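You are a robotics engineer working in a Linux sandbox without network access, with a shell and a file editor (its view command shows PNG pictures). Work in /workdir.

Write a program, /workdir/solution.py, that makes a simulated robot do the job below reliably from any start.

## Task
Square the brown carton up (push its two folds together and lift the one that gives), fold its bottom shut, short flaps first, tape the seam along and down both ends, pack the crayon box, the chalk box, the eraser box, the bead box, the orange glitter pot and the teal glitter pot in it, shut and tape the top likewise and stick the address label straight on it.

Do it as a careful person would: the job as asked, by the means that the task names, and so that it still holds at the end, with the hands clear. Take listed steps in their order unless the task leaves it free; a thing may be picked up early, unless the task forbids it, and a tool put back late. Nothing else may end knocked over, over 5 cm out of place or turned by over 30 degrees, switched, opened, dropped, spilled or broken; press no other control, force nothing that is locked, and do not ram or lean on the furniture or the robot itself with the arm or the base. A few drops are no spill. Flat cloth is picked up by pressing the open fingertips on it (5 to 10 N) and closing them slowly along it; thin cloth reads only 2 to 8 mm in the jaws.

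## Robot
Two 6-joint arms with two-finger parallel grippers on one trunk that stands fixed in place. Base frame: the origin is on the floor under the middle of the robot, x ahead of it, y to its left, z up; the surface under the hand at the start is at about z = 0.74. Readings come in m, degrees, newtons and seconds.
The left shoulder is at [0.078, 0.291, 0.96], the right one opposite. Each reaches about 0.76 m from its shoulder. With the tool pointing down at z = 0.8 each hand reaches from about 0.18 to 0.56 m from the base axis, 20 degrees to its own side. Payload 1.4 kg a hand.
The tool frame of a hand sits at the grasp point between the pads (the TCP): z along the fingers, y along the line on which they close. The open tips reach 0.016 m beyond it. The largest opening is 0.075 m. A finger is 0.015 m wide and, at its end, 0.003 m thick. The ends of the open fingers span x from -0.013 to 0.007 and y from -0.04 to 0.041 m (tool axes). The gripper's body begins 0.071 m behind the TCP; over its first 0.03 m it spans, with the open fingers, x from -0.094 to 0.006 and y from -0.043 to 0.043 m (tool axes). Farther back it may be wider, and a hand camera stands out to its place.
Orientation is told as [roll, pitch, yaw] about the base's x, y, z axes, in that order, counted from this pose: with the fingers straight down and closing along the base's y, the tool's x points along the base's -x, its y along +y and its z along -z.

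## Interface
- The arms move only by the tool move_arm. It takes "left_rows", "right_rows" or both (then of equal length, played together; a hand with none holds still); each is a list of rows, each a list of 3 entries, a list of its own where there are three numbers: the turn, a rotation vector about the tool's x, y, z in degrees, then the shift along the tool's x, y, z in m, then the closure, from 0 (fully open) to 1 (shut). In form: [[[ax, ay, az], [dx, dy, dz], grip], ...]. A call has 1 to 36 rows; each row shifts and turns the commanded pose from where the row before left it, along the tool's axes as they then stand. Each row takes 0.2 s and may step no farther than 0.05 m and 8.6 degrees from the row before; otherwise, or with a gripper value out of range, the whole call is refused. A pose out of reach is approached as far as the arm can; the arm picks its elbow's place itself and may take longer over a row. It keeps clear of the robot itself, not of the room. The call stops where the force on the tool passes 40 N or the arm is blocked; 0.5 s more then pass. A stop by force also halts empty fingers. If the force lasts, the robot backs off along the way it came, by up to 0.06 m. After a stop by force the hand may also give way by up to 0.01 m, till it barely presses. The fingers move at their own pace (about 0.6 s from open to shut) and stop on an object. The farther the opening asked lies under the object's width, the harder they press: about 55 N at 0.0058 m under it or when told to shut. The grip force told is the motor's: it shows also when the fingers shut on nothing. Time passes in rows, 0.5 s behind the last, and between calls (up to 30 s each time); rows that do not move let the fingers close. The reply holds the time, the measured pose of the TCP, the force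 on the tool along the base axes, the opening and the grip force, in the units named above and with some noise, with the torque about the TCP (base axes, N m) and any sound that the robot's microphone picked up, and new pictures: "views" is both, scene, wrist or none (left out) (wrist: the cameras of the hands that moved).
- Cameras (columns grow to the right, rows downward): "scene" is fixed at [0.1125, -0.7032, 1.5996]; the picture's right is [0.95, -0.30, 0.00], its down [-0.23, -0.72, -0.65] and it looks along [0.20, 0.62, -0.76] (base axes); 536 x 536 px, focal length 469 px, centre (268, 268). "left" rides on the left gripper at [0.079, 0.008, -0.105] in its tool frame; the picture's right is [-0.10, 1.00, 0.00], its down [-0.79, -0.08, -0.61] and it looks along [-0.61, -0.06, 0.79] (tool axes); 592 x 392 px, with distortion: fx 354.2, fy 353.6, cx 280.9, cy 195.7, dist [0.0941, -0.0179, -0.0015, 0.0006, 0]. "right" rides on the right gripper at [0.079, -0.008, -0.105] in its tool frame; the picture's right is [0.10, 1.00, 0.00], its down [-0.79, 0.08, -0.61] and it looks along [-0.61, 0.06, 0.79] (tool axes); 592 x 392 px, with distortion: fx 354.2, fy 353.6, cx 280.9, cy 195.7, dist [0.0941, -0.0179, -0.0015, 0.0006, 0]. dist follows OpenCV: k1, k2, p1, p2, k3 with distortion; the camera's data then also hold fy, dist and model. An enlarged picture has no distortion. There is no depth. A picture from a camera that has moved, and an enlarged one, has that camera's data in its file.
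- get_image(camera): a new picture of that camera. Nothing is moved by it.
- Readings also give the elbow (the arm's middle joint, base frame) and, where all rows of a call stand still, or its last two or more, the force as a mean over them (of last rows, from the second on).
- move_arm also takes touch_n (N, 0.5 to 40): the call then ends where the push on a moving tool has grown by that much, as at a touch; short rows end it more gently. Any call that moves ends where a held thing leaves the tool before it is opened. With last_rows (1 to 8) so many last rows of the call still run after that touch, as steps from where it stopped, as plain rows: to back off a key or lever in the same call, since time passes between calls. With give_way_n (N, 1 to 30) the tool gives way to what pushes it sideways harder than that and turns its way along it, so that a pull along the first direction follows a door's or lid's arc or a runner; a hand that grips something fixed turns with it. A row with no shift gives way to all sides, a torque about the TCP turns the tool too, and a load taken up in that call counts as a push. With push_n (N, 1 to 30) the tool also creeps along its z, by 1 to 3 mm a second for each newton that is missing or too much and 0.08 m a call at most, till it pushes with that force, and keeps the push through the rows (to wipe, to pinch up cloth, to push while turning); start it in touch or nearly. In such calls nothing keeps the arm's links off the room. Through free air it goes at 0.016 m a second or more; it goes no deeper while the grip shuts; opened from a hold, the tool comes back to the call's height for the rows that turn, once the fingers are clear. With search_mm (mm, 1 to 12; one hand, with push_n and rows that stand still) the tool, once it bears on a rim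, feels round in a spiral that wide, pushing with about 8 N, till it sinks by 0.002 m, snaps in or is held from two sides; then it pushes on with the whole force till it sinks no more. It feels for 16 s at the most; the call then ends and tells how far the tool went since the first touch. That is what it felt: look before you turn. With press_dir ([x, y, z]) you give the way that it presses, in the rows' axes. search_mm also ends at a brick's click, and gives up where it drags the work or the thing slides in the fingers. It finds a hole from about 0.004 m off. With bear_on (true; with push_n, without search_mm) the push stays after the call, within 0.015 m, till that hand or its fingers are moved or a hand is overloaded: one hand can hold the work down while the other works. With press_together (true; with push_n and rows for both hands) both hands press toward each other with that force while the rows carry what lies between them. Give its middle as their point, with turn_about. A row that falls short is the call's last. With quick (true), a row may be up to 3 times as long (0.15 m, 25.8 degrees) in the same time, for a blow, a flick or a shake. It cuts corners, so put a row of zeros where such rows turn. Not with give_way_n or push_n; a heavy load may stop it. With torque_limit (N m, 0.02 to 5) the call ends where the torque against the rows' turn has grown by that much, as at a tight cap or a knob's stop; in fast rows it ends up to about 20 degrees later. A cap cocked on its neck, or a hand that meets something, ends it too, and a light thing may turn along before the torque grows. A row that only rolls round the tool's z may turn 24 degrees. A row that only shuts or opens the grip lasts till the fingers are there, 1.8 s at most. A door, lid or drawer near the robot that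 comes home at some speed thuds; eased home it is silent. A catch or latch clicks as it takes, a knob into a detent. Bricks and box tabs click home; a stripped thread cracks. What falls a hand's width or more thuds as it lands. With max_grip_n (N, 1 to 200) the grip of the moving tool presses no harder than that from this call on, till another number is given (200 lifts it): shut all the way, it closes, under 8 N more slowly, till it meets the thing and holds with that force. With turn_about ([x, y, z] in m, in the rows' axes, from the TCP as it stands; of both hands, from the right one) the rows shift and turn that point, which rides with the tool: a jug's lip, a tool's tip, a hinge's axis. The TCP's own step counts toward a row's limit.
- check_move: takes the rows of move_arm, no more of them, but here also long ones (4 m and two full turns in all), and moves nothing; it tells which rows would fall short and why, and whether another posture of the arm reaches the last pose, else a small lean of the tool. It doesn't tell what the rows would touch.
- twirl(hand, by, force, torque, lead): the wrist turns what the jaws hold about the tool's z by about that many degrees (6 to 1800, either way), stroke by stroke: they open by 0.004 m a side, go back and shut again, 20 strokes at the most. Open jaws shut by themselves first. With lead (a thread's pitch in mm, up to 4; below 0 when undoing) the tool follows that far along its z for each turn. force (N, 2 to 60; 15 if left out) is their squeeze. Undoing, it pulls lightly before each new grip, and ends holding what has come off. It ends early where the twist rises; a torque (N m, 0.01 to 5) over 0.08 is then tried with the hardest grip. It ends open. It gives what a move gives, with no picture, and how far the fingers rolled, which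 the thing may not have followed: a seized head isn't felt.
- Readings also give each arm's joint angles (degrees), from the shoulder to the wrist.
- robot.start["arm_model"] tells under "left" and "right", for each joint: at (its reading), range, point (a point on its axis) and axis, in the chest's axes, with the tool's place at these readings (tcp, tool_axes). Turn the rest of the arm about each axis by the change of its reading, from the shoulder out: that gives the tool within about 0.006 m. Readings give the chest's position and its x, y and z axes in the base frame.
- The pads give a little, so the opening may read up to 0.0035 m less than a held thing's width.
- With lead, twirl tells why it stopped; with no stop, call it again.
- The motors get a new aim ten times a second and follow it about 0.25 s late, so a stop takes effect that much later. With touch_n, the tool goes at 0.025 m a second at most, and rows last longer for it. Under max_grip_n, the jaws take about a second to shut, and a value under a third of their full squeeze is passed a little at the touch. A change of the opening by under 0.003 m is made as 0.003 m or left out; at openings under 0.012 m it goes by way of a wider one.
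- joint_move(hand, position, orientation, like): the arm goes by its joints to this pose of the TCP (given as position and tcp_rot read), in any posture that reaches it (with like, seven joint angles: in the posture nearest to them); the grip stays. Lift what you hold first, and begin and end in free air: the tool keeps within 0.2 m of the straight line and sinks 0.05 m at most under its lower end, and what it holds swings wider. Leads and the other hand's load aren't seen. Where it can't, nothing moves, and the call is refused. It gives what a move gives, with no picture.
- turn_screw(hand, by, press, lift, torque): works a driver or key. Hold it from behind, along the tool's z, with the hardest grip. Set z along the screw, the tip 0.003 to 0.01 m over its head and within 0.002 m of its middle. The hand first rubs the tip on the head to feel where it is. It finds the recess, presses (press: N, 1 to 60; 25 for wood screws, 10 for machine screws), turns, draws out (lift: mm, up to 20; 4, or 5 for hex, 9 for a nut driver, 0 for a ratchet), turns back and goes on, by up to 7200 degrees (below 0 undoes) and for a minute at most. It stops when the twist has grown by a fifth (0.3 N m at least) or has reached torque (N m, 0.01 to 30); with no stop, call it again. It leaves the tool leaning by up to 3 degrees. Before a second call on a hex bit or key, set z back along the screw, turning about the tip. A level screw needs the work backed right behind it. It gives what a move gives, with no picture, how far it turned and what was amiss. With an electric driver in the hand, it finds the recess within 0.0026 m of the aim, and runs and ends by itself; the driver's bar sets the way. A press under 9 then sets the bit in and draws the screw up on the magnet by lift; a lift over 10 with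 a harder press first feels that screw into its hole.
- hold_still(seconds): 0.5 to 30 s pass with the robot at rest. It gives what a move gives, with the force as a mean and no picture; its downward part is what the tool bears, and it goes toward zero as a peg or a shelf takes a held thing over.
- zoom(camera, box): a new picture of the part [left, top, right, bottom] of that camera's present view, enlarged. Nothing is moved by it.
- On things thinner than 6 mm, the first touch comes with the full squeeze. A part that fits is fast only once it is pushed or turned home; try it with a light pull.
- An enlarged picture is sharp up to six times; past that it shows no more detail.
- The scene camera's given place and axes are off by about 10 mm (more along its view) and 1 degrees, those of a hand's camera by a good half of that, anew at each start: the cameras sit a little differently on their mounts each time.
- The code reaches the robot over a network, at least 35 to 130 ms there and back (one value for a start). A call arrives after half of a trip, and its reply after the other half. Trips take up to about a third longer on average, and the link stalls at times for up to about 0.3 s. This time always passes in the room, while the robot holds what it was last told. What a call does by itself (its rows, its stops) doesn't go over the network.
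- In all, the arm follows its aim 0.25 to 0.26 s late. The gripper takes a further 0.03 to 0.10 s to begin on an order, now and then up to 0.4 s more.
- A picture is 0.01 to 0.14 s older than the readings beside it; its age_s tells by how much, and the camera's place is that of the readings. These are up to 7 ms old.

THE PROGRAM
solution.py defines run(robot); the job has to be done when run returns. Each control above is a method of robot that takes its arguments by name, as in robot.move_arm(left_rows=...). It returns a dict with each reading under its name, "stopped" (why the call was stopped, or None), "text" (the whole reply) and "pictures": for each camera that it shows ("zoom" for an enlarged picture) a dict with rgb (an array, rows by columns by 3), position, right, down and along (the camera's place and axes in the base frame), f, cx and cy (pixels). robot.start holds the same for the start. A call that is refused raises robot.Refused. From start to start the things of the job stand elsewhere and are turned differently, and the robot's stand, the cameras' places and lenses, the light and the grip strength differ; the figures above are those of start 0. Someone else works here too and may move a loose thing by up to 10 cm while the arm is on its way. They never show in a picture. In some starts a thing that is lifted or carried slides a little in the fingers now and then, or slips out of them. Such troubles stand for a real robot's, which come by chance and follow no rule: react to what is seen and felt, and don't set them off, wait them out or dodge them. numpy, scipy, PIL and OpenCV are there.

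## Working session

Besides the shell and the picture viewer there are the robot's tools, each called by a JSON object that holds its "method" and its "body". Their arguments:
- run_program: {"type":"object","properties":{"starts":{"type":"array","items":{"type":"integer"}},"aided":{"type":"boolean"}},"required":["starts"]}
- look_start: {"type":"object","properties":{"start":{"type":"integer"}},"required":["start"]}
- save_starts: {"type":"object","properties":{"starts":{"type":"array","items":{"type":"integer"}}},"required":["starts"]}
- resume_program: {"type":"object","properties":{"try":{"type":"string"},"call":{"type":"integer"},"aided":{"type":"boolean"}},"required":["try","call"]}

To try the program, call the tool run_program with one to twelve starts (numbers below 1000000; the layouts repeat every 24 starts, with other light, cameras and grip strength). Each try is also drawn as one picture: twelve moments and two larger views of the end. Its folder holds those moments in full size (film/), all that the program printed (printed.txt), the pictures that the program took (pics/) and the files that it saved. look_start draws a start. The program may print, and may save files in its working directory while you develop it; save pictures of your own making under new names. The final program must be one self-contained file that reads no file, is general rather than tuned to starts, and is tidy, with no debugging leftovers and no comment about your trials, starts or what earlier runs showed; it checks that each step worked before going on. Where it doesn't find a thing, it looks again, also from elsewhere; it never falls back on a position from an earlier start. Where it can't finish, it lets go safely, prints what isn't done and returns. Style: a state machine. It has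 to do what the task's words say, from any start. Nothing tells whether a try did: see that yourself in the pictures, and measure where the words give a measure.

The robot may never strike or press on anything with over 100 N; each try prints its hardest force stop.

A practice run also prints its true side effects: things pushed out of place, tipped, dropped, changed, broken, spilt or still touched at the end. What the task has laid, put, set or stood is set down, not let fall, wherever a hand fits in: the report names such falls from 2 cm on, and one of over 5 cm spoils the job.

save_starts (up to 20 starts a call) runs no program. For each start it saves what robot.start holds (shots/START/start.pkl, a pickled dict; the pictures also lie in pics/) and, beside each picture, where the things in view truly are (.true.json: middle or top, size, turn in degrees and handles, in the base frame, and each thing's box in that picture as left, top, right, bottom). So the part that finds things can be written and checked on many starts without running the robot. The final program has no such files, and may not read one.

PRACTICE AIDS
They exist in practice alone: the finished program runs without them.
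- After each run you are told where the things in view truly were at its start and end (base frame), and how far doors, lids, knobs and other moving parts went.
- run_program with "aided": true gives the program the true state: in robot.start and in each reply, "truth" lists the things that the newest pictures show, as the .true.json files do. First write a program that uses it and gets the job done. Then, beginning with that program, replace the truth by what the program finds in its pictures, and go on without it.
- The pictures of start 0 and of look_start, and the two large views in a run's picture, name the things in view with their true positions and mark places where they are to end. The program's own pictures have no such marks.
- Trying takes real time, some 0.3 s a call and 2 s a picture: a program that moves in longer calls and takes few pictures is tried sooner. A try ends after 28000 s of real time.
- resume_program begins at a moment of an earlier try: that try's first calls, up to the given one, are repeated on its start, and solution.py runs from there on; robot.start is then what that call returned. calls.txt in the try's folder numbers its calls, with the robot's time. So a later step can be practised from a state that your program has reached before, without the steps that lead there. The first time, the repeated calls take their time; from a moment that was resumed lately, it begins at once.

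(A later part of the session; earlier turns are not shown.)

View /workdir/tmp/m.png

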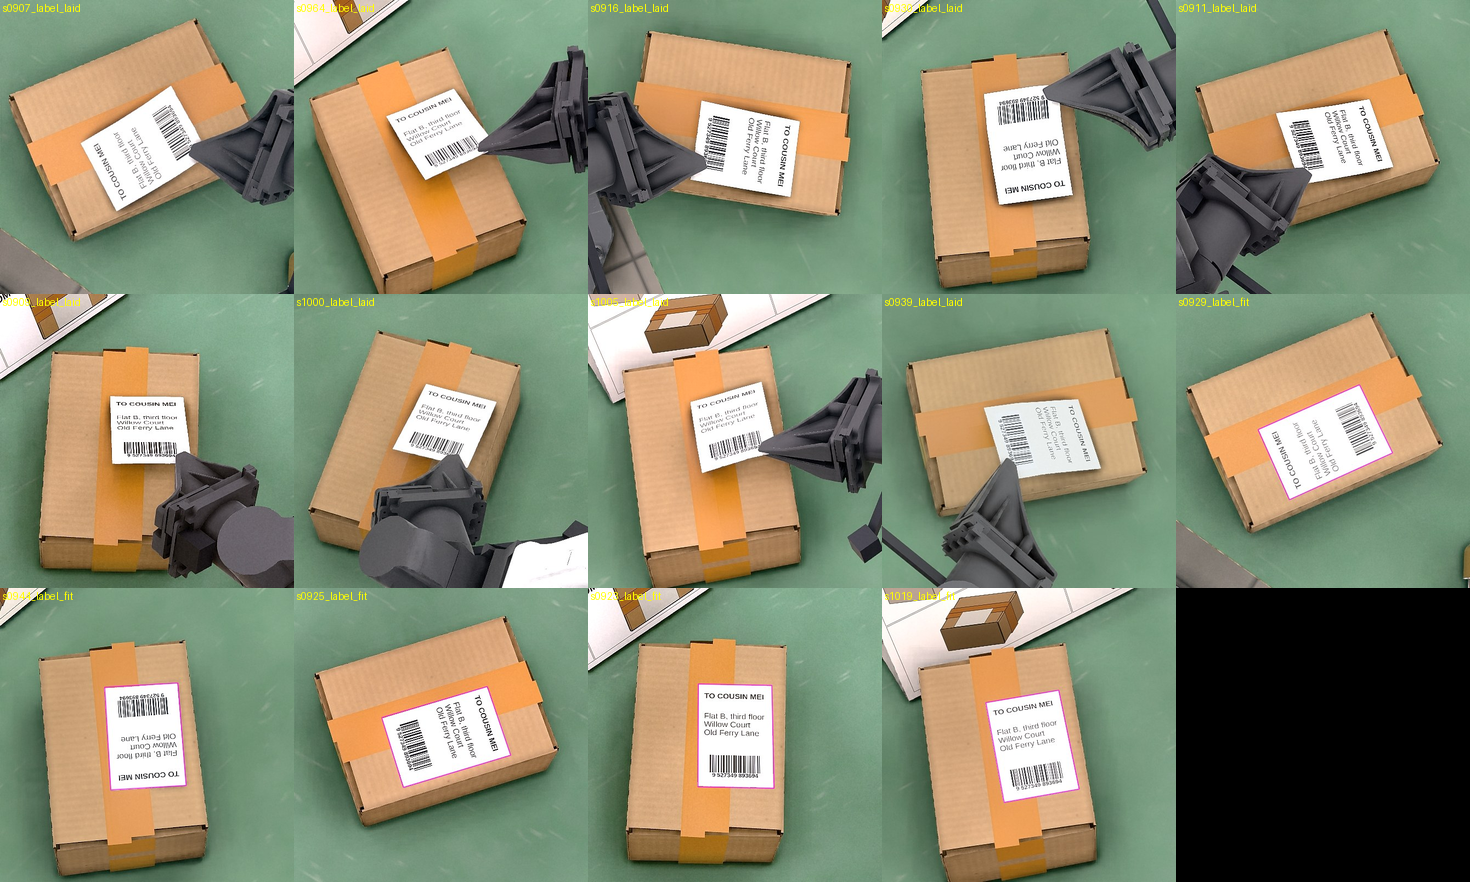

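```bash
cd /workdir && cat dev/t201.py; sed -n 1,60p dev/dry.py; grep -n "def slide" -A48 src/g1_square.py | head -90; grep -n "def sliding_way" -A16 src/g1_square.py; W=200 bash dev/r.sh 148_start216 | grep -B8 "#911 t1680 move" | cut -c1-200
```

```text
from off import *
import lib,sys,time
for n in map(int,sys.argv[1:]):
    job=pickle.load(open('/workdir/tmp/job%d_label.pkl'%n,'rb')); body=job.body; t=time.time()
    lib.log=lambda *a: print(n, *a[1:], end=' ')
    label=job.eyes.places['feeder'].shifted(.075*Z)
    try:
        L=Labelling(body,label,job.carton,labelling_spots(body.things['card'],lambda p: p[0]-EDGE[n]))
        print(body.ease("right", stack([L.pose(48,.012),L.pose(10),L.off(.03)]), L.others, width=.01, touched=[L.carton.hull]).round(), '%.0fs'%(time.time()-t))
    except Trouble as e: print(n,e)
"""kinematic dry run: python3 dev/dry.py [-v] layouts..."""
import sys,time,traceback
from off import *
import lib
VERB='-v' in sys.argv
LINES=[]
def _log(*a):
    LINES.append(' '.join(map(str,a)))
    if VERB: print(*a)
lib.log=_log
for n in ('seen','tape_views','inside_view','label_view'): setattr(lib,n,lambda *a,**k: None)
LAY=pickle.load(open('/workdir/tmp/layouts.pkl','rb'))
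class Refused(Exception): pass
FakeRobot.Refused=Refused; FakeRobot.calls=0
W={}
def src():
    f=[f for f in traceback.extract_stack() if f.filename.endswith('lib.py') and f.name not in ('move','follow','travel','approach','park','bear','settle','step','leave')][-1]; return f.name+':'+f.line[:70]
def play(self,paths,**o):
    job=W['job']; n=max(len(p) for p in paths.values()); W['t']+=.2*n+.6
    for h,path in paths.items():
        a=self.arms[h]; q=np.array([r[0] for r in path])
        skip=W.get('target'); things={k:v for k,v in self.things.items() if k not in('carton',skip) and not(k=='gun' and h=='right')}
        if 'gun' in self.things and h=='left': things['gun']=self.things['gun']
        m,r=a.balls(q)
        for k,t in things.items():
            d=(distance_to(t,m)-r).min()
            if d<.004 and not(k=='feeder' and job.state=='label' and d>-.004): W['hits'].setdefault((job.end,src(),h,k),[]).append(d)
        rj=room_in_joints(q).min()
        if rj<1: W['hits'].setdefault((job.end,src(),h,'joints'),[]).append(rj/1000)
        d=min((distance_to(b,m[:,4:])-np.minimum(r[4:],.022)).min() for b in (STAND,MAST))
        if d<-.003: W['hits'].setdefault((job.end,src(),h,'stand'),[]).append(d)
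        was=a.grip; a.q=a.aim=q[-1]; a.grip=path[-1][1]; a.force=path[-1][2]
        a.width=max(WIDEST*(1-a.grip),W['width'][h])
        if was==1 and a.grip<1: W['width'][h]=0
    g=self.clearance('left',self.left.q[None],[],self.right.q)[0]
    if g<-.003: W['hits'].setdefault((job.end,src(),'arms'),[]).append(g)
    return True
Body.play=play; Body.regain=lambda s,h: None; Body.wait=lambda s,t: None; Body.picture=lambda s,*a,**k: None; Body.look=lambda s,*a,**k: None; Body.overview=lambda s: None
def wrapf(name,pre):
    f=getattr(lib,name)
    def g(*a,**k): pre(*a,**k); return f(*a,**k)
    setattr(lib,name,g)
wrapf('take_gun',lambda *a: W['width'].update(right=.021))
def prepick(body,name,place,grip): W['width']['left']=section(GOODS[name],grip._replace(skew=0)); W['target']=name
wrapf('pick',prepick)
lib.dbg=lib.arms=lambda *a,**k: None
_stand=StandingUp.stand
def stand(s): s.arm.grip=min(s.arm.grip,.99); W['width'][s.hand]=.003; _log('  stand room',s.hand,round(s.room)); _stand(s); W['width'][s.hand]=0
StandingUp.stand=stand
_lf=Folding.left_flap
def lf(s):
    b=s.body; b.left.grip=min(b.left.grip,.99); W['width']['left']=.003; _lf(s)
Folding.left_flap=lf
def glance(self,guess,hand,**d): self.body.things['carton']=guess; return guess
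Eyes.glance=glance
def posture(self,guess): self.body.park(*HANDS); self.body.things['carton']=guess; return guess
Eyes.posture=posture; Eyes.tape_missing=lambda s,c: False; Eyes.in_carton=lambda *a: True; Eyes.gone=lambda *a: False; Eyes.label=lambda s,p,slope=0: Fit(p,1,2,1)
lib.where=lambda e: '@'+' > '.join(f.line[:60] for f in traceback.extract_tb(e.__traceback__)[1:-1]) if isinstance(e,Trouble) else traceback.format_exc(); lib.keep=lib.dump=lambda *a,**k: None
_begin=Taping.begin
def begin(s):
39:def slide(body, way, shape, pairs):
40-    """Slide a thing through frames with a fingertip of each hand, at the best of these pairs of points, as far as the
41-    arms allow. The flat carton is pressed from above. The opened one is pressed from two sides, and best behind its
42-    middle, or else its front edge digs in. Returns the frame that it has come to."""
43-    touched = [[TABLE_TOP, moved(shape, frame)] for frame in way]
44-    around = [Block(box.pose, box.half + .006) for box in body.surroundings]
45-    course = unit(way[-1].p - way[0].p) * (shape is not FLAT)
46-    plans = []
47-    for pair in pairs + [pair[::-1] for pair in pairs]:
48-        spots = np.array([frame @ np.array(pair) for frame in way])
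49-        apart = (spots[:, 0] - spots[:, 1])[:, 1] > -.03
50-        lever = spots[0].mean(0) - way[0].p
51-        if apart[:2].all():
52-            rooms = [body.rooms(hand, spots[:, k], around, touched) for k, hand in enumerate(HANDS)]
53-            least = np.minimum.accumulate(np.where(apart, np.min([room.max(1) for room in rooms], 0), -9))
54-            count = int((least > 6).sum())
55-            liking = (.01 * least[count - 1] + .3 * min(spots[:max(count, 1), :, 0].min(), .34)
56-                      - 5 * max(lever @ course, -.02) - 4 * abs(np.cross(lever, course)[2]))
57-            plans.append((count + liking, count, pair, spots, rooms))
58-    for _, count, pair, spots, rooms in sorted(plans, key=lambda plan: -plan[0]):
59-        if count < 2:
60-            break
61-        pushes = np.array([[-Z if shape is FLAT else frame.R @ into_wall(point) for point in pair] for frame in way[:count]])
62-        attitudes = [smoothest(rooms[k][:count], -25 * pushes[:, k] @ ATTITUDES[:, :, 2].T) for k in range(2)]
63-        poses = [[tip_at(spot, R) if shape is FLAT else touching(spot, R, push)
64-                  for spot, R, push in zip(spots[:, k], attitudes[k], pushes[:, k])] for k in range(2)]
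65-        gaps = [body.clearance("left", body.left.angles(left)[None], [], body.right.angles(right), 0)[0]
66-                for left, right in zip(*poses)]
67-        count = int((np.minimum.accumulate(gaps) > .003).sum())
68-        if count < 2:
69-            continue
70-        log("  slide", count, "of", len(way), ints(1000 * way[0].local(spots[0]).ravel()), ints(1000 * np.array(gaps)))
71-        first, last = ([poses[k][n].shifted(-.016 * pushes[n, k]) for k in range(2)] for n in (0, count - 1))
72-        for hand, pose in zip(HANDS, first):
73-            body.approach(hand, pose.shifted(.015 * Z), 1, 0)
74-        body.move(*([first[k], poses[k][0]] for k in range(2)), speed=.04)
75-        if shape is FLAT:
76-            body.drag(poses[0][:count], poses[1][:count], 4)
77-        elif norm(np.cross(pair[1] - pair[0], into_wall(pair[0]))) > .01:
78-            body.shove(poses[0][:count], poses[1][:count], pushes[:count])
79-        else:
80-            body.clamp(poses[0][:count], poses[1][:count], 9)
81-        body.move(*([(pose, FREE), pose.shifted(.02 * Z)] for pose in last), speed=.06)
82-        return way[count - 1]
83-    raise Trouble("the carton cannot be slid")
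84-
85-
86-class Squaring:
87-    """The left fingertip backs the fold that stays; the right one pushes the other fold, lifts it and leads
28:def sliding_way(start, goal, shape, card):
29-    """Frames from one place to another, bent away from the card. `shape` is the thing's block in its frame."""
30-    way = [start]
31-    steps = int(max(norm(goal.p - start.p) / .02, abs(wrap(goal.yaw - start.yaw)) / 8)) + 1
32-    for step in range(steps):
33-        way.append(start.toward(goal, (step + 1) / steps))
34-        while gap(moved(shape, way[-1]), [card]) < .012:
35-            way[-1] = way[-1].shifted(-.003 * X)
36-    return way
37-
38-
39-def slide(body, way, shape, pairs):
40-    """Slide a thing through frames with a fingertip of each hand, at the best of these pairs of points, as far as the
41-    arms allow. The flat carton is pressed from above. The opened one is pressed from two sides, and best behind its
42-    middle, or else its front edge digs in. Returns the frame that it has come to."""
43-    touched = [[TABLE_TOP, moved(shape, frame)] for frame in way]
44-    around = [Block(box.pose, box.half + .006) for box in body.surroundings]
  tape seen [1. 1. 1.]
== label #899 t1651 wall 2319
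   #900 carton (447,-54,788) -38 th90 (90,90,90,90) o0.96 c1.92 s1.00 | 
   #902 feeder (409,-485) -12 o0.99 c1.65 s1.00 err (3,4) 1
  label (211,191,202) (440,30) -37 (-60, -1) (10, 30) (180, 10, 0)
  attitudes (17,18,16,17,23,23) (-13,-73,-67) (-13,-73,-67)
  attitudes (22,22,22,22,22,22) (43,75,-50) (43,75,-50)
  slide 6 of 6 (20,79,-15,20,-79,-15) (135,135,135,135,135,135)
  #911 t1680 move_arm !! stopped in row 4 (left hand): the force on the tool passed its limit at 40 N (the readings are from after the stop); the commanded pose is now the measured one stopped in row 
```

```bash
cd /workdir && python3 dev/mont.py tmp/m.png 3 .9 runs/148_start216/s0912_trouble.jpg runs/148_start216/s0223_trouble.jpg runs/148_start225/s0124_trouble.jpg runs/148_start235/s0607_trouble.jpg; sed -n 903,912p runs/148_start216/calls.txt; W=200 bash dev/r.sh 148_start216 | grep -B12 "#222 t347 move" | cut -c1-200;  W=200 bash dev/r.sh 148_start225 | grep -B5 -A2 "#123 t188 move" | cut -c1-200; W=200 bash dev/r.sh 148_start235 | grep -B5 -A2 "#606 t1125 move" | cut -c1-200
```

```text
903 1665.8 s move_arm
904 1666.8 s move_arm
905 1667.8 s move_arm
906 1668.7 s move_arm
907 1675.6 s move_arm
908 1676.5 s move_arm
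909 1677.5 s move_arm
910 1678.5 s move_arm
911 1680.1 s move_arm
912 1680.2 s zoom
#203 t305 drag l (461,111,752) e(-7,4,0) r(1,1,0) f(2,2,-6) w0 F8 L(10,-9,10) | r (367,-122,754) e(-8,-7,2) r(-1,2,0) f(-2,1,-7) w0 F6 L(10,-9,10)
#204 t307 drag l (501,112,745) e(0,10,-7) r(1,0,0) f(0,1,-1) w0 F9 L(10,-9,10) | r (363,-117,752) e(-16,-11,0) r(-2,4,0) f(-1,2,-8) w0 F9 L(10,-9,10)
#205 t308 drag l (522,102,743) e(-2,8,-8) r(1,0,0) f(-1,1,-1) w0 F10 L(10,-9,10) | r (361,-109,752) e(-15,-14,0) r(-3,3,0) f(0,3,-7) w0 F10 L(10,-9,10)
#206 t309 drag l (518,104,743) e(-7,10,-9) r(2,1,0) f(0,0,-2) w0 F6 L(10,-9,10) | r (361,-108,752) e(-14,-13,0) r(-3,3,0) f(0,4,-7) w0 F12 L(10,-9,10)
== place_flat #209 t321 wall 415
   #210 flat (410,-10) -67.8
== square #210 t321 wall 417
   #213 flat (410,-10) -67.9
#218 t339 pressed 369.7 l (335,165,741) e(-5,4,0) r(1,2,1) f(9,-21,-7) w0 F21 L(10,-9,-10) | r (476,-177,748) e(-5,8,2) r(0,1,1) f(-6,14,0) w11 F17 L(-10,9,-10)
#219 t341 lifted 368.5 l (339,164,741) e(-1,3,0) r(1,0,1) f(8,-19,-5) w0 F20 L(10,-9,-10) | r (476,-177,771) e(-5,6,-1) r(3,1,1) f(-5,16,-5) w11 F19 L(-10,9,-6)
#220 t342 lifted 366.7 l (339,164,741) e(-1,3,0) r(1,0,1) f(8,-19,-5) w0 F20 L(10,-9,-10) | r (474,-174,785) e(-6,7,2) r(3,1,1) f(-6,16,-5) w11 F19 L(-10,9,10)
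#221 t343 lifted 363.9 l (340,164,741) e(-1,3,0) r(1,0,1) f(8,-19,-5) w0 F18 L(10,-9,-10) | r (471,-170,799) e(-8,8,5) r(2,1,1) f(-6,15,-3) w11 F16 L(-10,-8,10)
  #222 t347 move_arm !! stopped in row 20 (left hand): the force on the tool passed its limit at 40 N (the readings are from after the stop); the commanded pose is now the measured one stopped in row 
   #110 gun (315,-582) 26 o0.87 c1.54 s0.51 err (6,7) 2
== make_room #111 t174 wall 251
   #114 crayon box (312,288) 133 o0.44 c1.56 s1.01 err (0,3) 1
  grip crayon box False Grip(turn=180, along=np.float64(0.026), height=np.float64(0.007), tilt=26, skew=0, lean=0) 12
   gone? 6511 0.05
  #123 t188 move_arm !! stopped in row 2 (left hand): the force on the tool passed its limit at 47 N (the readings are from after the stop); the commanded pose is now the measured one stopped in row 2
#123 t188 trouble l (328,269,763) e(0,0,0) r(0,0,0) f(0,0,0) w75 F11 L(0,0,0) | r (134,-607,930) e(3,-2,-4) r(0,0,0) f(-1,0,6) w50 F1 L(-10,-9,10)
   #124 trouble T(439,105,722) 2 tilt72 
== pack #597 t1113 wall 1510
  grip chalk box True Grip(turn=0, along=np.float64(0.022000000000000002), height=np.float64(0.009000000000000001), tilt=38, skew=0, lean=0) 15
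   #600 chalk box (303,452) 83 o0.36 c1.38 s1.00 err (0,0) 0
  grip chalk box True Grip(turn=0, along=np.float64(0.022000000000000002), height=np.float64(0.009000000000000001), tilt=38, skew=0, lean=0) 15
   gone? 5567 0.21
  #606 t1125 move_arm !! stopped in row 2 (left hand): the force on the tool passed its limit at 41 N (the readings are from after the stop); the commanded pose is now the measured one stopped in row 
#606 t1125 trouble l (291,469,769) e(0,0,0) r(0,0,0) f(0,0,0) w72 F1 L(0,0,0) | r (130,-607,934) e(-1,-2,0) r(0,0,0) f(-1,1,0) w74 F0 L(10,-9,10)
   #607 trouble  
```

View /workdir/tmp/m.png

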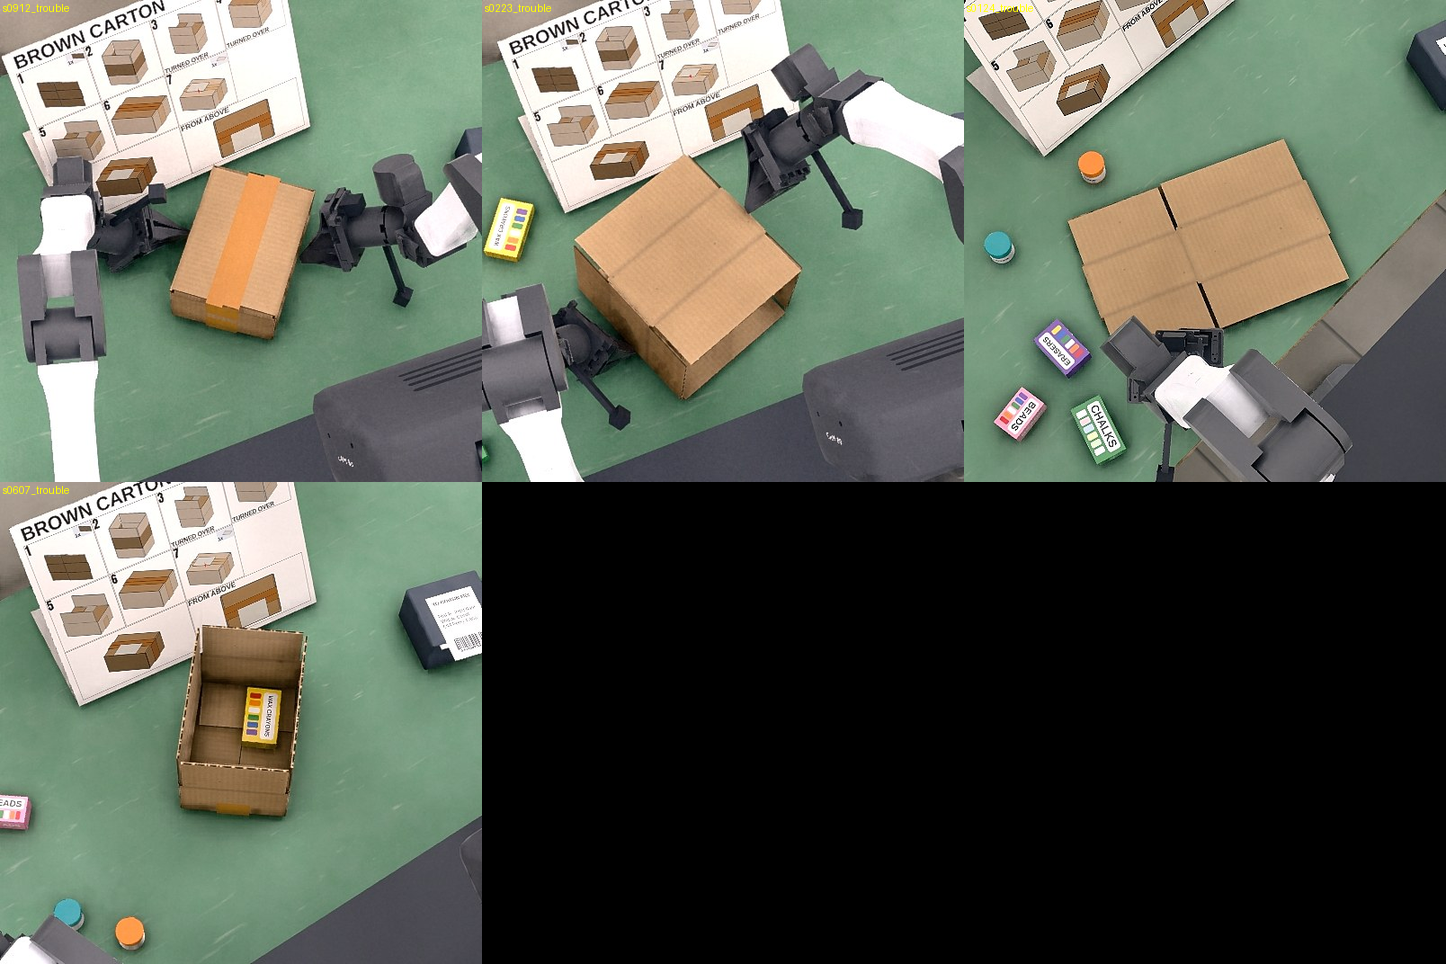

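```bash
cd /workdir && cat src/g5_pack.py; W=200 bash dev/r.sh 148_start225 | grep -A8 "TROUBLE make_room" | cut -c1-170; W=200 bash dev/r.sh 148_start235 | grep -A8 "TROUBLE pack" | cut -c1-170; cat dev/off.py
```

```text
# ---------------------------------------------------------------- packing
#
# The hand with its camera is nearly as long as the carton. It lays the flat boxes in the far half, leaning
# far over and wholly inside, and stands the pots at the near end with its camera outside the near flap.

Good = namedtuple("Good", "size goes_to tilts")
Grip = namedtuple("Grip", "turn along height tilt skew lean")
FLOOR, DIVIDE = -.040, .004
GENTLE = 12
GOODS = {"crayon box": Good(vec(.092, .052, .02), vec(.047, -.027, 0), (34, 46)),
         "chalk box": Good(vec(.084, .044, .024), vec(.051, .031, 0), (34, 46)),
         "eraser box": Good(vec(.07, .045, .028), vec(.058, -.025, .02), (34, 46)),
         "bead box": Good(vec(.06, .04, .03), vec(.062, .03, .024), (34, 46)),
         "orange glitter pot": Good(vec(.038, .038, .042), vec(-.07, -.027, 0), (-6, 14)),
         "teal glitter pot": Good(vec(.038, .038, .042), vec(-.07, .027, 0), (-6, 14))}


def is_round(good):
    return good.size[0] == good.size[1]


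def solid(good, place):
    return block(place, good.size * vec(-.5, -.5, 0), good.size * vec(.5, .5, 1))


def rim(good):
    """Points round the bottom and the top of a thing."""
    if is_round(good):
        return np.array([vec(cos(a) / 2, sin(a) / 2, z) for a in range(0, 360, 45) for z in (0, 1)]) * good.size
    return corners_of(solid(good, BASE))


def gripping(grip):
    """The tool pose of a grip in the thing's frame. Closing jaws take the skew and the lean out of it."""
    return tip_at(rot(Z, grip.turn) @ vec(grip.along, 0, grip.height),
                  rot(Z, grip.turn + grip.skew) @ rot(X, grip.lean) @ pointing(0, grip.tilt))


def section(good, grip):
    """How much of the opening a thing takes up."""
    width = good.size[1] if grip.turn % 180 == 0 else good.size[0]
    return width / cos(grip.skew) + .015 * abs(sin(grip.skew))


def grips(good, to_pack):
    """All grips on a thing, or only those in which it can be packed."""
    length, _, height = good.size
    if is_round(good):
        return [Grip(turn, 0, .028 if tilt < 30 else .024, tilt, 0, 0)
                for turn in range(0, 360, 10) for tilt in range(0, 29 if to_pack else 57, 4)]
    ends = [length / 2 - .02] + ([] if to_pack else [0, .024 - length / 2])
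    options = [Grip(turn, along, height / 2 - .003 + .0003 * abs(lean), tilt, skew, lean)
               for turn in range(0, 360, 180 if to_pack else 90) for along in (ends if turn % 180 == 0 else [0])
               for tilt in range(26 if to_pack else 2, 51, 4) for skew in range(-24, 25, 6) for lean in (-6, 0, 6)]
    return [grip for grip in options if section(good, grip) < .065]


def best_grip(body, name, place, to_pack):
    """The best grip on a thing where it lies, and the room that it leaves."""
    good = GOODS[name]
    options = grips(good, to_pack)
    around = [part for key, thing in body.things.items() if key != name for part in getattr(thing, "panels", [thing])]
    poses = stack([place @ gripping(grip) for grip in options])
    rooms = np.min([body.ease("left", poses.shifted(up * Z), around, width=opening(good), touched=[TABLE_TOP])
                    for up in (0, .06)], 0)
    liked = np.mean(good.tilts)
    best = np.argmin(crowding(rooms[:, None], 12) + [
        .5 * abs(grip.tilt - liked) + .03 * grip.skew ** 2 + .15 * grip.lean ** 2 for grip in options])
    log("  grip", name, to_pack, options[best], round(rooms[best]))
    return options[best], rooms[best]


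def opening(good):
    return min(good.size[1] + .028, WIDEST)


def over_good(body, name, place, grip):
    good = GOODS[name]
    body.approach("left", (place @ gripping(grip)).shifted(.06 * Z), closure(max(opening(good), section(good, grip) + .02)), 0)


def pick(body, name, place, grip):
    """From above a thing, take it up gently; tell whether the jaws hold it."""
    good, arm = GOODS[name], body.left
    pose = place @ gripping(grip)
    width = section(good, grip._replace(skew=0))
    body.move(left=pose.shifted((good.size[2] - grip.height + .008) * Z), speed=.1)
    body.settle("left")
    body.move(left=pose, speed=.06)
    body.settle("left", tries=1)
    body.shut("left", GENTLE)
    arms("shut", ["left"])
    del body.things[name]
    grip = grip._replace(skew=0, lean=0, height=grip.height + (arm.tip - pose @ TIP)[2])
    arm.carry(gripping(grip).inverse(), np.c_[rim(good), np.full(len(rim(good)), .002)], .4, good.size[2] / 2 * Z)
    body.move(left=pose.shifted(.06 * Z), speed=.1)
    return abs(arm.width - width) < .006


def draw_in(body, name, place):
    """Press a fingertip on a thing that lies too far off for a good grip, and drag it nearer."""
    good, inward = GOODS[name], unit((body.left.foot - place.p) * vec(1, 1, 0))
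    around = [getattr(thing, "hull", thing) for key, thing in body.things.items() if key != name]
    shift = max((.07 * rot(Z, swing) @ inward for swing in (0, -15, 15, -30, 30, -45, 45)),
                key=lambda shift: min(gap(solid(good, place.shifted(shift)), around), .012))
    parts = np.linspace(0, 1, 6)
    spots = place.p + good.size[2] * Z - .008 * inward + parts[:, None] * shift
    R = body.attitude("left", spots[::5], around, [[TABLE_TOP, solid(good, place.shifted(by))] for by in (0, shift)], [body.right.q])
    body.approach("left", tip_at(spots[0] + .02 * Z, R), 1, 0)
    body.move(left=[tip_at(spots[0], R), -4 * Z], speed=.04); arms("on", ["left"])
    body.bear("left", [(tip_at(spot, R), -4 * Z) for spot in spots[1:]], vec(.6, .6, 0))
    body.move(left=[FREE, body.left.aimed.shifted(.04 * Z)], speed=.08)
    return place.shifted(shift)


def release(body, pose):
    arm = body.left
    body.move(left=pose, speed=.05)
    body.settle("left", tries=1)
    arm.carry()
    body.move(left=[closure(arm.width + .013)] * 3, max_grip_n=200)


def set_aside(body, name, places):
    """Put the held thing down at the best of these places, turned so that it can be taken up for packing."""
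    good, arm = GOODS[name], body.left
    tool = arm.held.inverse()
    turn = heading(tool.R[:, 1]) - 90
    places = [level(x, y, TABLE, heading((x - .06, y - .3)) + swing - turn) for x, y in places for swing in (-30, 0, 30)]
    again = gripping(Grip(turn, good.size[0] / 2 - .02, good.size[2] / 2, np.mean(good.tilts), 0, 0))
    around = body.solids[1:]
    rooms = np.transpose([body.ease("left", stack([place @ pose for place in places]).shifted(up * Z), around, width=WIDEST)
                          for pose, up in ((tool, 0), (tool, .08), (again, 0))])
    best = np.argmin(crowding(rooms, 22) + [20 * norm(place.p - arm.tip) for place in places])
    place = places[best]
    log("  aside", place.p, round(place.yaw), ints(rooms[best]))
    body.travel("left", (place @ tool).shifted(.08 * Z))
    body.move(left=(place @ tool).shifted(.015 * Z), speed=.1)
    body.settle("left")
    release(body, place @ tool)
    body.things[name] = solid(good, place)
    body.move(left=arm.aimed.shifted(.07 * Z), speed=.1)
    return place


def way_in(body, carton, good):
    """Tool poses from the held thing's place in the carton up to above the flaps. A pot goes straight past its neighbour."""
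    arm, sides = body.left, carton.walls + carton.flaps_up(None)
    points = arm.held @ rim(good)
    middle = points.mean(0)
    turns = np.array([rot(Z, swing) @ rot(X, lean) @ pointing(0, tilt) for swing in range(-12, 13, 4)
                      for lean in range(-16, 17, 4) for tilt in np.linspace(*good.tilts, 5)])
    lowest = (turns @ (points - middle).T)[:, 2].min(1)
    tilted = np.degrees(np.arccos((turns @ arm.held.R)[:, 2, 2].clip(-1, 1)))
    shifts = vec(*[(x, y, z) for x in np.arange(-.012, .013, .003) for y in (-.006, -.003, 0, .003, .006)
                   for z in (np.arange(0, .03, .004) if is_round(good) else [0])])
    places = (good.goes_to + FLOOR * Z - lowest[:, None] * Z - turns @ middle)[:, None] + shifts
    poses = Pose(carton.pose @ places.reshape(-1, 3), carton.pose.R @ np.repeat(turns, len(shifts), 0))
    more = dict(obstacles=sides, width=arm.width + .014)
    rooms = body.ease("left", poses, **more)
    across = places[:, :, 1:2] + (turns @ points.T)[:, None, 1]
    over_the_middle = np.maximum(np.sign(good.goes_to[1]) * (DIVIDE - across) + .006 * is_round(good), 0).max(-1)
    best = np.argmin(crowding(rooms[:, None], 13) + (.08 * tilted[:, None] ** 2 + (1500 * over_the_middle) ** 2
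                                                     + np.abs(shifts) @ vec(300, 300, 2500)).ravel())
    way = [Pose(poses.p[best], poses.R[best])]
    log("  in", ints(1000 * carton.pose.local(way[0] @ TIP)), "room", round(rooms[best]), "tilted", round(tilted[best // len(shifts)]), "up", shifts[best % len(shifts)], "over %.0f yaw %.0f" % (1000 * over_the_middle.ravel()[best], wrap(heading((turns[best // len(shifts)] @ arm.held.R)[:, 0]), 180)), ints(100 * turns[best // len(shifts)][:, 2]))
    steps = vec(*[(x / 1000, y / 1000, .024) for x in range(-12, 13, 3) for y in range(-12, 13, 3)] * 2)
    tilts = np.repeat([0, 4], len(steps) // 2)
    while (way[-1] @ points)[:, 2].min() < carton.hinge(LEFT).p[2] + FLAP + .02:
        ahead = [tip_at(way[-1] @ TIP + part * steps @ carton.pose.R.T, Rotation.from_rotvec(
            -part * tilts[:, None] * carton.pose.R[:, 1], degrees=True).as_matrix() @ way[-1].R) for part in (1, .5, 1.5)]
        rooms = np.min([body.ease("left", poses, **more) for poses in ahead], 0)
        straight = is_round(good) and len(way) < 3
        best = np.argmin(crowding(rooms[:, None], 24) + np.abs(steps) @ (vec(6e3, 1e5, 0) if straight else vec(300, 300, 0)) + 2 * tilts)
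        way.append(Pose(ahead[0].p[best], ahead[0].R[best]))
    return way


def put_in(body, carton, name):
    """Set the held thing down in the carton."""
    way = way_in(body, carton, GOODS[name])
    body.travel("left", way[-1].shifted(.015 * Z))
    body.move(left=way[-1], speed=.08)
    body.settle("left"); dbg("above")
    body.move(left=way[-2:1:-1], speed=.06)
    if is_round(GOODS[name]):
        body.settle("left", tries=1); dbg("nearly")
    body.move(left=way[1], speed=.06); dbg("in")
    if body.left.width < .012:
        raise Trouble(f"the {name} has slipped")
    release(body, way[0]); dbg("let go")
    body.move(left=way[1:], speed=.08)
TROUBLE make_room stopped in row 2 (left hand): the force on the tool passed its limit at 47 N (the readings are from  @make_room:3022>take:3005>pick:2060>settle:740>play
== make_room #129 t197 wall 278
   #132 crayon box (304,258) 130 o0.44 c1.51 s1.06 err (1,2) 0
== make_room #132 t200 wall 282
   #135 crayon box (304,258) 130 o0.42 c1.46 s1.05 err (1,2) 0
  grip crayon box False Grip(turn=180, along=np.float64(0.026), height=np.float64(0.007), tilt=26, skew=-6, lean=0) 11
   gone? 6218 0.04
#149 t219 shut l (322,238,745) e(3,0,-2) r(0,0,1) f(2,-1,-4) w54 F3 L(13,-7,-19)
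  aside [0.35 0.5  0.74] -175 (29,41,22)
TROUBLE pack stopped in row 2 (left hand): the force on the tool passed its limit at 41 N (the readings are from  @pack:3183>take:3005>pick:2057>move:723>play:674
== centre #612 t1132 wall 1529
== pack #612 t1132 wall 1529
  grip chalk box True Grip(turn=0, along=np.float64(0.022000000000000002), height=np.float64(0.009000000000000001), tilt=38, skew=0, lean=0) 15
   #615 chalk box (309,455) 84 o0.37 c1.38 s1.00 err (0,0) 1
  grip chalk box True Grip(turn=0, along=np.float64(0.022000000000000002), height=np.float64(0.009000000000000001), tilt=38, skew=0, lean=0) 17
   gone? 5796 0.21
#630 t1152 shut l (316,480,750) e(5,3,1) r(1,-1,0) f(1,1,0) w44 F1 L(-4,-7,-28)
 
import sys,json,glob,pickle; sys.path.insert(0,'/workdir/tmp')
from lib import *
np.set_printoptions(precision=3, suppress=True, linewidth=200)
class FakeRobot:
    def __init__(s,n=12): s.start=pickle.load(open('/workdir/shots/%d/start.pkl'%n,'rb'))
def fake_body():
    b=Body(FakeRobot())
    for h,a in b.arms.items(): a.q=a.aim=a.angles(b.parks[h])
    return b
def truth(n):
    T={}
    for f in sorted(glob.glob('/workdir/shots/%d/pics/*.true.json'%n)):
        j=json.load(open(f))
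        for t in (j['things'] if isinstance(j,dict) else j): T[t['name']]=t
    return T
def log(*a): print(*a)
def ints(v): return '(' + ','.join('%d' % round(x) for x in v) + ')'
import lib; lib.log=log
def why(b,h,poses,obstacles=(),width=None):
    out=[]
    for P in poses:
        q=b.arms[h].angles(P); m,r=b.arms[h].balls(q[None],width); s='j%s:%.0f'%(ints(q),room_in_joints(q))
        if len(obstacles):
            d=np.array([distance_to(o,m[0])-r for o in obstacles]); k=np.unravel_index(d.argmin(),d.shape); s+=' o%d b%d %.0f'%(k[0],k[1],1000*d.min())
        out.append(s)
    print('   ',' | '.join(out))
lib.ints=ints; lib.dbg=lib.arms=lambda *a,**k: None
EDGE={0:.18,1:.25,2:.20,3:.26,4:.33,5:.31,6:.30,7:.29,8:.27,9:.26,10:.27,11:.34,12:.24,13:.20,14:.30,15:.31,16:.22,17:.38,18:.31,19:.19,20:.30,21:.30,22:.2,23:.21}
def work_spot_of(n):
    x=float(np.clip(.47,EDGE[n]+.125,max(EDGE[n]+.30,.45))); return x,-.05-.5*max(x-.47,0),-38
def flat_truth(T):
    if 'brown carton' in T: t=T['brown carton']; return level(*t['centre'][:2],TABLE,t['yaw'])@level(.0732,0,0,0)
    t=T['brown carton back wall']; return level(*t['centre'][:2],TABLE,heading(t['axis'])+90)@level(-.0765,0,0,0)
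import zlib
def _unpack(o):
    if isinstance(o, dict): return {k: _unpack(v) for k, v in o.items()}
    if isinstance(o, list): return [_unpack(v) for v in o]
    if isinstance(o, tuple):
        if o[0] == '__nt__': return getattr(lib,o[1])(*_unpack(o[2]))
        if o[0] == '__t__': return tuple(_unpack(o[1]))
        x = object.__new__(getattr(lib,o[1])); x.__dict__.update(_unpack(o[2])); return x
    return o
def load_job(path):
    calls, packed, truth = pickle.loads(zlib.decompress(open(glob.glob('/workdir/runs/'+path+'*')[0],'rb').read()))
    job=_unpack(packed); b=job.eyes.body=job.body; b.left,b.right=b.arms['left'],b.arms['right']; b.parks={h:b.parking(h) for h in HANDS}; return job
```

```bash
cd /workdir && for n in 219 221 235; do echo "-- $n"; grep -B14 "TROUBLE tape" runs/148_start$n/log.txt | grep -E "trim|trouble|held" | cut -c1-150; done; echo; echo "-- 229 ok"; grep -E "trim" runs/148_start229/log.txt | sed -n 20,38p | cut -c1-120;  grep -n "def tape_missing" -A32 src/g7_see.py
```

```text
-- 219
  #311 (45,12,36,0,-6) (45,2,12) trim (8,-4,0)
  #312 (75,12,44,0,-6) (73,0,12) trim (9,-4,0)
  #313 (99,12,50,0,-6) (95,1,12) trim (11,-5,0)
  #314 (102,10,52,0,-3) (109,1,4) trim (7,-5,0)
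  #315 (110,-3,52,-3,-1) (112,2,-13) trim (4,-6,5)
  #316 (112,-15,52,-9,0) (104,1,-10) trim (0,-7,2)
  #317 (112,-30,52,-9,0) (103,-3,-23) trim (0,-5,-2)
#317 t553 trouble l (512,6,920) e(0,-1,8) r(-4,0,-1) f(0,1,-19) w0 F20 L(17,9,-10) | r (306,141,1031) e(3,-4,1) r(-1,-1,0) f(7,-5,-1) w22 F8 L(10,9,-1
   #318 trouble T(468,-41,862) -38  Kb:90 Fb:90 Lb:90 Rb:90 Kw:93 Lw:87 in (466,-38,902) -37.0
-- 221
  #509 (10,12,28,0,-6) (9,0,7) trim (4,-5,0)
  #510 (45,12,36,0,-6) (45,2,8) trim (4,-6,0)
  #511 (75,12,44,0,-6) (71,1,7) trim (6,-7,0)
  #512 (99,12,50,0,-6) (95,2,8) trim (9,-8,0)
  #513 (101,6,52,0,-3) (113,-4,-4) trim (2,-5,0)
  #514 (113,-11,52,-3,0) (113,-1,-16) trim (1,-5,3)
  #515 (113,-16,52,-9,0) (98,5,-10) trim (0,-8,0)
#515 t1023 trouble l (518,-9,920) e(6,-3,8) r(-1,-4,-1) f(-1,0,-19) w0 F19 L(13,9,-10) | r (316,135,1040) e(7,-8,-3) r(-3,-1,-2) f(6,-5,0) w22 F7 L(8,
   #516 trouble T(480,-70,861) -39  Kb:90 Fb:90 Lb:90 Rb:90 Kw:92 Lw:88 in (478,-69,901) -38.0
-- 235
  #454 (45,12,36,0,-6) (46,3,8) trim (3,-7,0)
  #455 (75,12,44,0,-6) (74,1,9) trim (3,-8,0)
  #456 (99,12,50,0,-6) (107,-1,2) trim (-2,-8,0)
  #457 (114,-1,52,0,-3) (119,10,-28) trim (-5,-13,0)
  #458 (119,-28,52,-9,0) (105,1,-27) trim (0,-14,-1)
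  #459 (119,-30,52,-9,0) (105,0,-26) trim (0,-14,-3)
  #460 (119,-42,52,-9,0) (105,-3,-36) trim (0,-12,-6)
  #461 (119,-42,38,-7,0) (103,-8,-40) trim (0,-7,-7)
#461 t800 trouble l (510,-15,916) e(1,-2,5) r(-2,-3,-1) f(-1,1,-19) w0 F21 L(17,9,-10) | r (319,79,1040) e(6,-6,3) r(-1,-3,-2) f(9,-1,-6) w22 F11 L(-1
   #462 trouble T(480,-67,861) -32  Kb:90 Fb:90 Lb:90 Rb:90 Kw:93 Lw:87 in (477,-65,901) -31.0

-- 229 ok
  #418 (99,12,50,0,-6) (97,0,9) trim (5,-3,0)
  #419 (104,7,52,0,-3) (114,1,-9) trim (-1,-4,0)
  #420 (114,-15,52,-9,0) (111,0,-18) trim (0,-3,2)
  #421 (114,-30,52,-9,0) (108,-1,-28) trim (0,-3,0)
  #422 (114,-42,52,-9,0) (108,-1,-40) trim (0,-2,-1)
  #423 (114,-42,38,-7,0) (107,-1,-44) trim (0,-2,0)
  #424 (114,-42,25,-7,0) (111,-3,-43) trim (0,0,1)
  #835 (-121,-42,-15,3,0) (-122,-1,-46) trim (0,1,10)
  #836 (-122,-42,-15,5,0) (-122,-1,-45) trim (0,1,12)
  #837 (-122,-31,-15,5,0) (-122,1,-34) trim (0,1,14)
  #838 (-122,-22,-15,5,0) (-121,2,-24) trim (0,0,15)
  #839 (-122,-15,-15,5,0) (-122,2,-18) trim (0,-1,17)
  #840 (-122,-11,-15,2,0) (-115,3,-5) trim (0,-3,14)
  #841 (-115,-8,-15,2,0) (-108,2,2) trim (0,-4,8)
  #842 (-115,-5,-15,2,0) (-97,0,4) trim (0,-4,2)
  #843 (-95,12,1,0,-6) (-85,1,4) trim (-6,-4,0)
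  #844 (-76,12,6,0,-6) (-84,1,4) trim (-1,-5,0)
  #845 (-58,12,11,0,-6) (-63,0,4) trim (2,-5,0)
  #846 (-39,12,15,0,-6) (-40,1,5) trim (3,-6,0)
407:    def tape_missing(self, carton):
408-        """Whether the seam or an end wall is seen to lack tape."""
409-        body = self.body
410-        lid, ends = tape_on_lid(body.look(carton.pose.p + .04 * Z, .15), carton), []
411-        for hand, end in zip(HANDS, (-1, 1)):
412-            camera = body.view(hand, carton.pose @ vec(end * END, 0, .025), .24, carton.pose.R @ vec(end, 0, .5)); keep(camera, "tape_" + hand); dump(camera, "tape_" + hand, carton=carton)
413-            lid = np.fmax(lid, tape_on_lid(camera, carton)) if hand == "left" else lid
414-            ends.append(tape_on_end(camera, carton, end))
415-            body.park(hand)
416-        log("  tape seen", np.round([lid, *ends], 2))
417-        return (vec(lid, *ends) < (.92, .4, .4)).any()
418-
419-    def in_carton(self, name, carton):
420-        """Whether the left hand's camera, from right over the carton, shows one of the goods in it."""
421-        good = GOODS[name]
422-        top = FLOOR + good.goes_to[2] + good.size[2]
423-        camera = self.body.view("left", carton.pose @ vec(good.goes_to[0] / 2, 0, top), .3, keen=1800); keep(camera, "in_" + name); dump(camera, "in_" + name, carton=carton)
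424-        colours, seen = camera.colours(carton.pose @ grid((-.1, -.07), (.1, .07), .003, top))
425-        own = COLOURS[name](colours) | (name == "chalk box") & is_table(colours); log("   in carton", ndimage.binary_opening(own & seen, np.ones((2, 2))).sum(), seen.mean().round(2), ints(1000 * carton.pose.local(camera.pose.p)))
426-        return ndimage.binary_opening(own & seen, np.ones((2, 2))).sum() > 14
427-
428-    def label(self, place, slope=0.0):
429-        """The fit of the label near its place on the lid, sloping down to it by this much; None if it is not there."""
430-        sheet = brick((-LABEL[0], -LABEL[1] / 2, 0), (0, LABEL[1] / 2, 0), Pose(LABEL[0] / 2 * X, rot(Y, slope)))
431-        cameras = [self.body.look(place.p, .15)]
432-        for last in (False, True):
433-            if last:
434-                cameras.append(self.body.view("left", place.p, .3))
435-            fit = locate(cameras, Look([(tint(is_white, -.6), [sheet])], (0, 180)), place, .012); seen("label", fit, cameras, place)
436-            if fit.own > .5 and fit.seen > (.3 if last else .55):
437-                return fit
438-        return None
439-
```

```bash
cd /workdir && grep -n "def tape_on_end" -A16 src/g7_see.py; python3 dev/mont.py tmp/m.png 4 .62 $(for n in 219 221 222 235; do ls runs/148_start$n/s*tape_left.jpg | head -1; done) $(for n in 222 224 226 229; do ls runs/148_start$n/s*tape_left.jpg | tail -1; done) $(for n in 219 221 224 235; do ls runs/148_start$n/s*tape_right.jpg | head -1; done); grep -E "trim" runs/148_start222/log.txt | sed -n 15,27p | cut -c1-120
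```

```text
263:def tape_on_end(camera, carton, end):
264-    """The same for an end wall, where the tape has another hue than the board, or gleams."""
265-    points = vec(*[(end * END, y, HINGE_HEIGHT[LEFT] - z) for y in np.linspace(-.012, .012, 5) for z in (.012, .017, .022)])
266-    colours, seen = across_the_seam(camera, carton, points)
267-    shades, seen = np.log(colours + 5), seen.all(0)
268-    red, green, blue = (shades[1] - shades[::2].mean(0)).T
269-    unlike = np.abs(green - red) / .05 + np.abs(blue - red) / .2 + red.clip(0) / .15
270-    return (unlike > 1.5)[seen].mean() if seen.mean() > .3 else np.nan
271-
272-
273-def is_sure(fit, seen=.5):
274-    return fit.own > .2 and fit.contrast > .8 and fit.seen > seen
275-
276-
277-def outline_of(name, place):
278-    """The block that the arms keep away from."""
279-    if name in GOODS:
  #400 (-20,12,20,0,-6) (-23,-1,10) trim (6,0,0)
  #408 (10,12,28,0,-6) (12,1,11) trim (5,0,0)
  #409 (45,12,36,0,-6) (47,1,12) trim (4,-1,0)
  #410 (75,12,44,0,-6) (75,1,13) trim (4,-1,0)
  #411 (99,12,50,0,-6) (97,2,14) trim (5,-3,0)
  #412 (104,11,52,0,-3) (115,4,-9) trim (-2,-5,0)
  #413 (115,-15,52,-9,0) (113,1,-15) trim (0,-5,0)
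  #414 (115,-30,52,-9,0) (112,-2,-29) trim (0,-5,0)
  #415 (115,-42,52,-9,0) (112,-3,-42) trim (0,-3,-1)
  #416 (115,-42,38,-7,0) (111,-3,-43) trim (0,-1,0)
  #417 (115,-42,25,-7,0) (116,-5,-42) trim (0,2,0)
  #866 (-121,-42,-15,3,0) (-123,1,-45) trim (0,-1,10)
  #867 (-123,-42,-15,5,0) (-123,1,-44) trim (0,-1,11)
```

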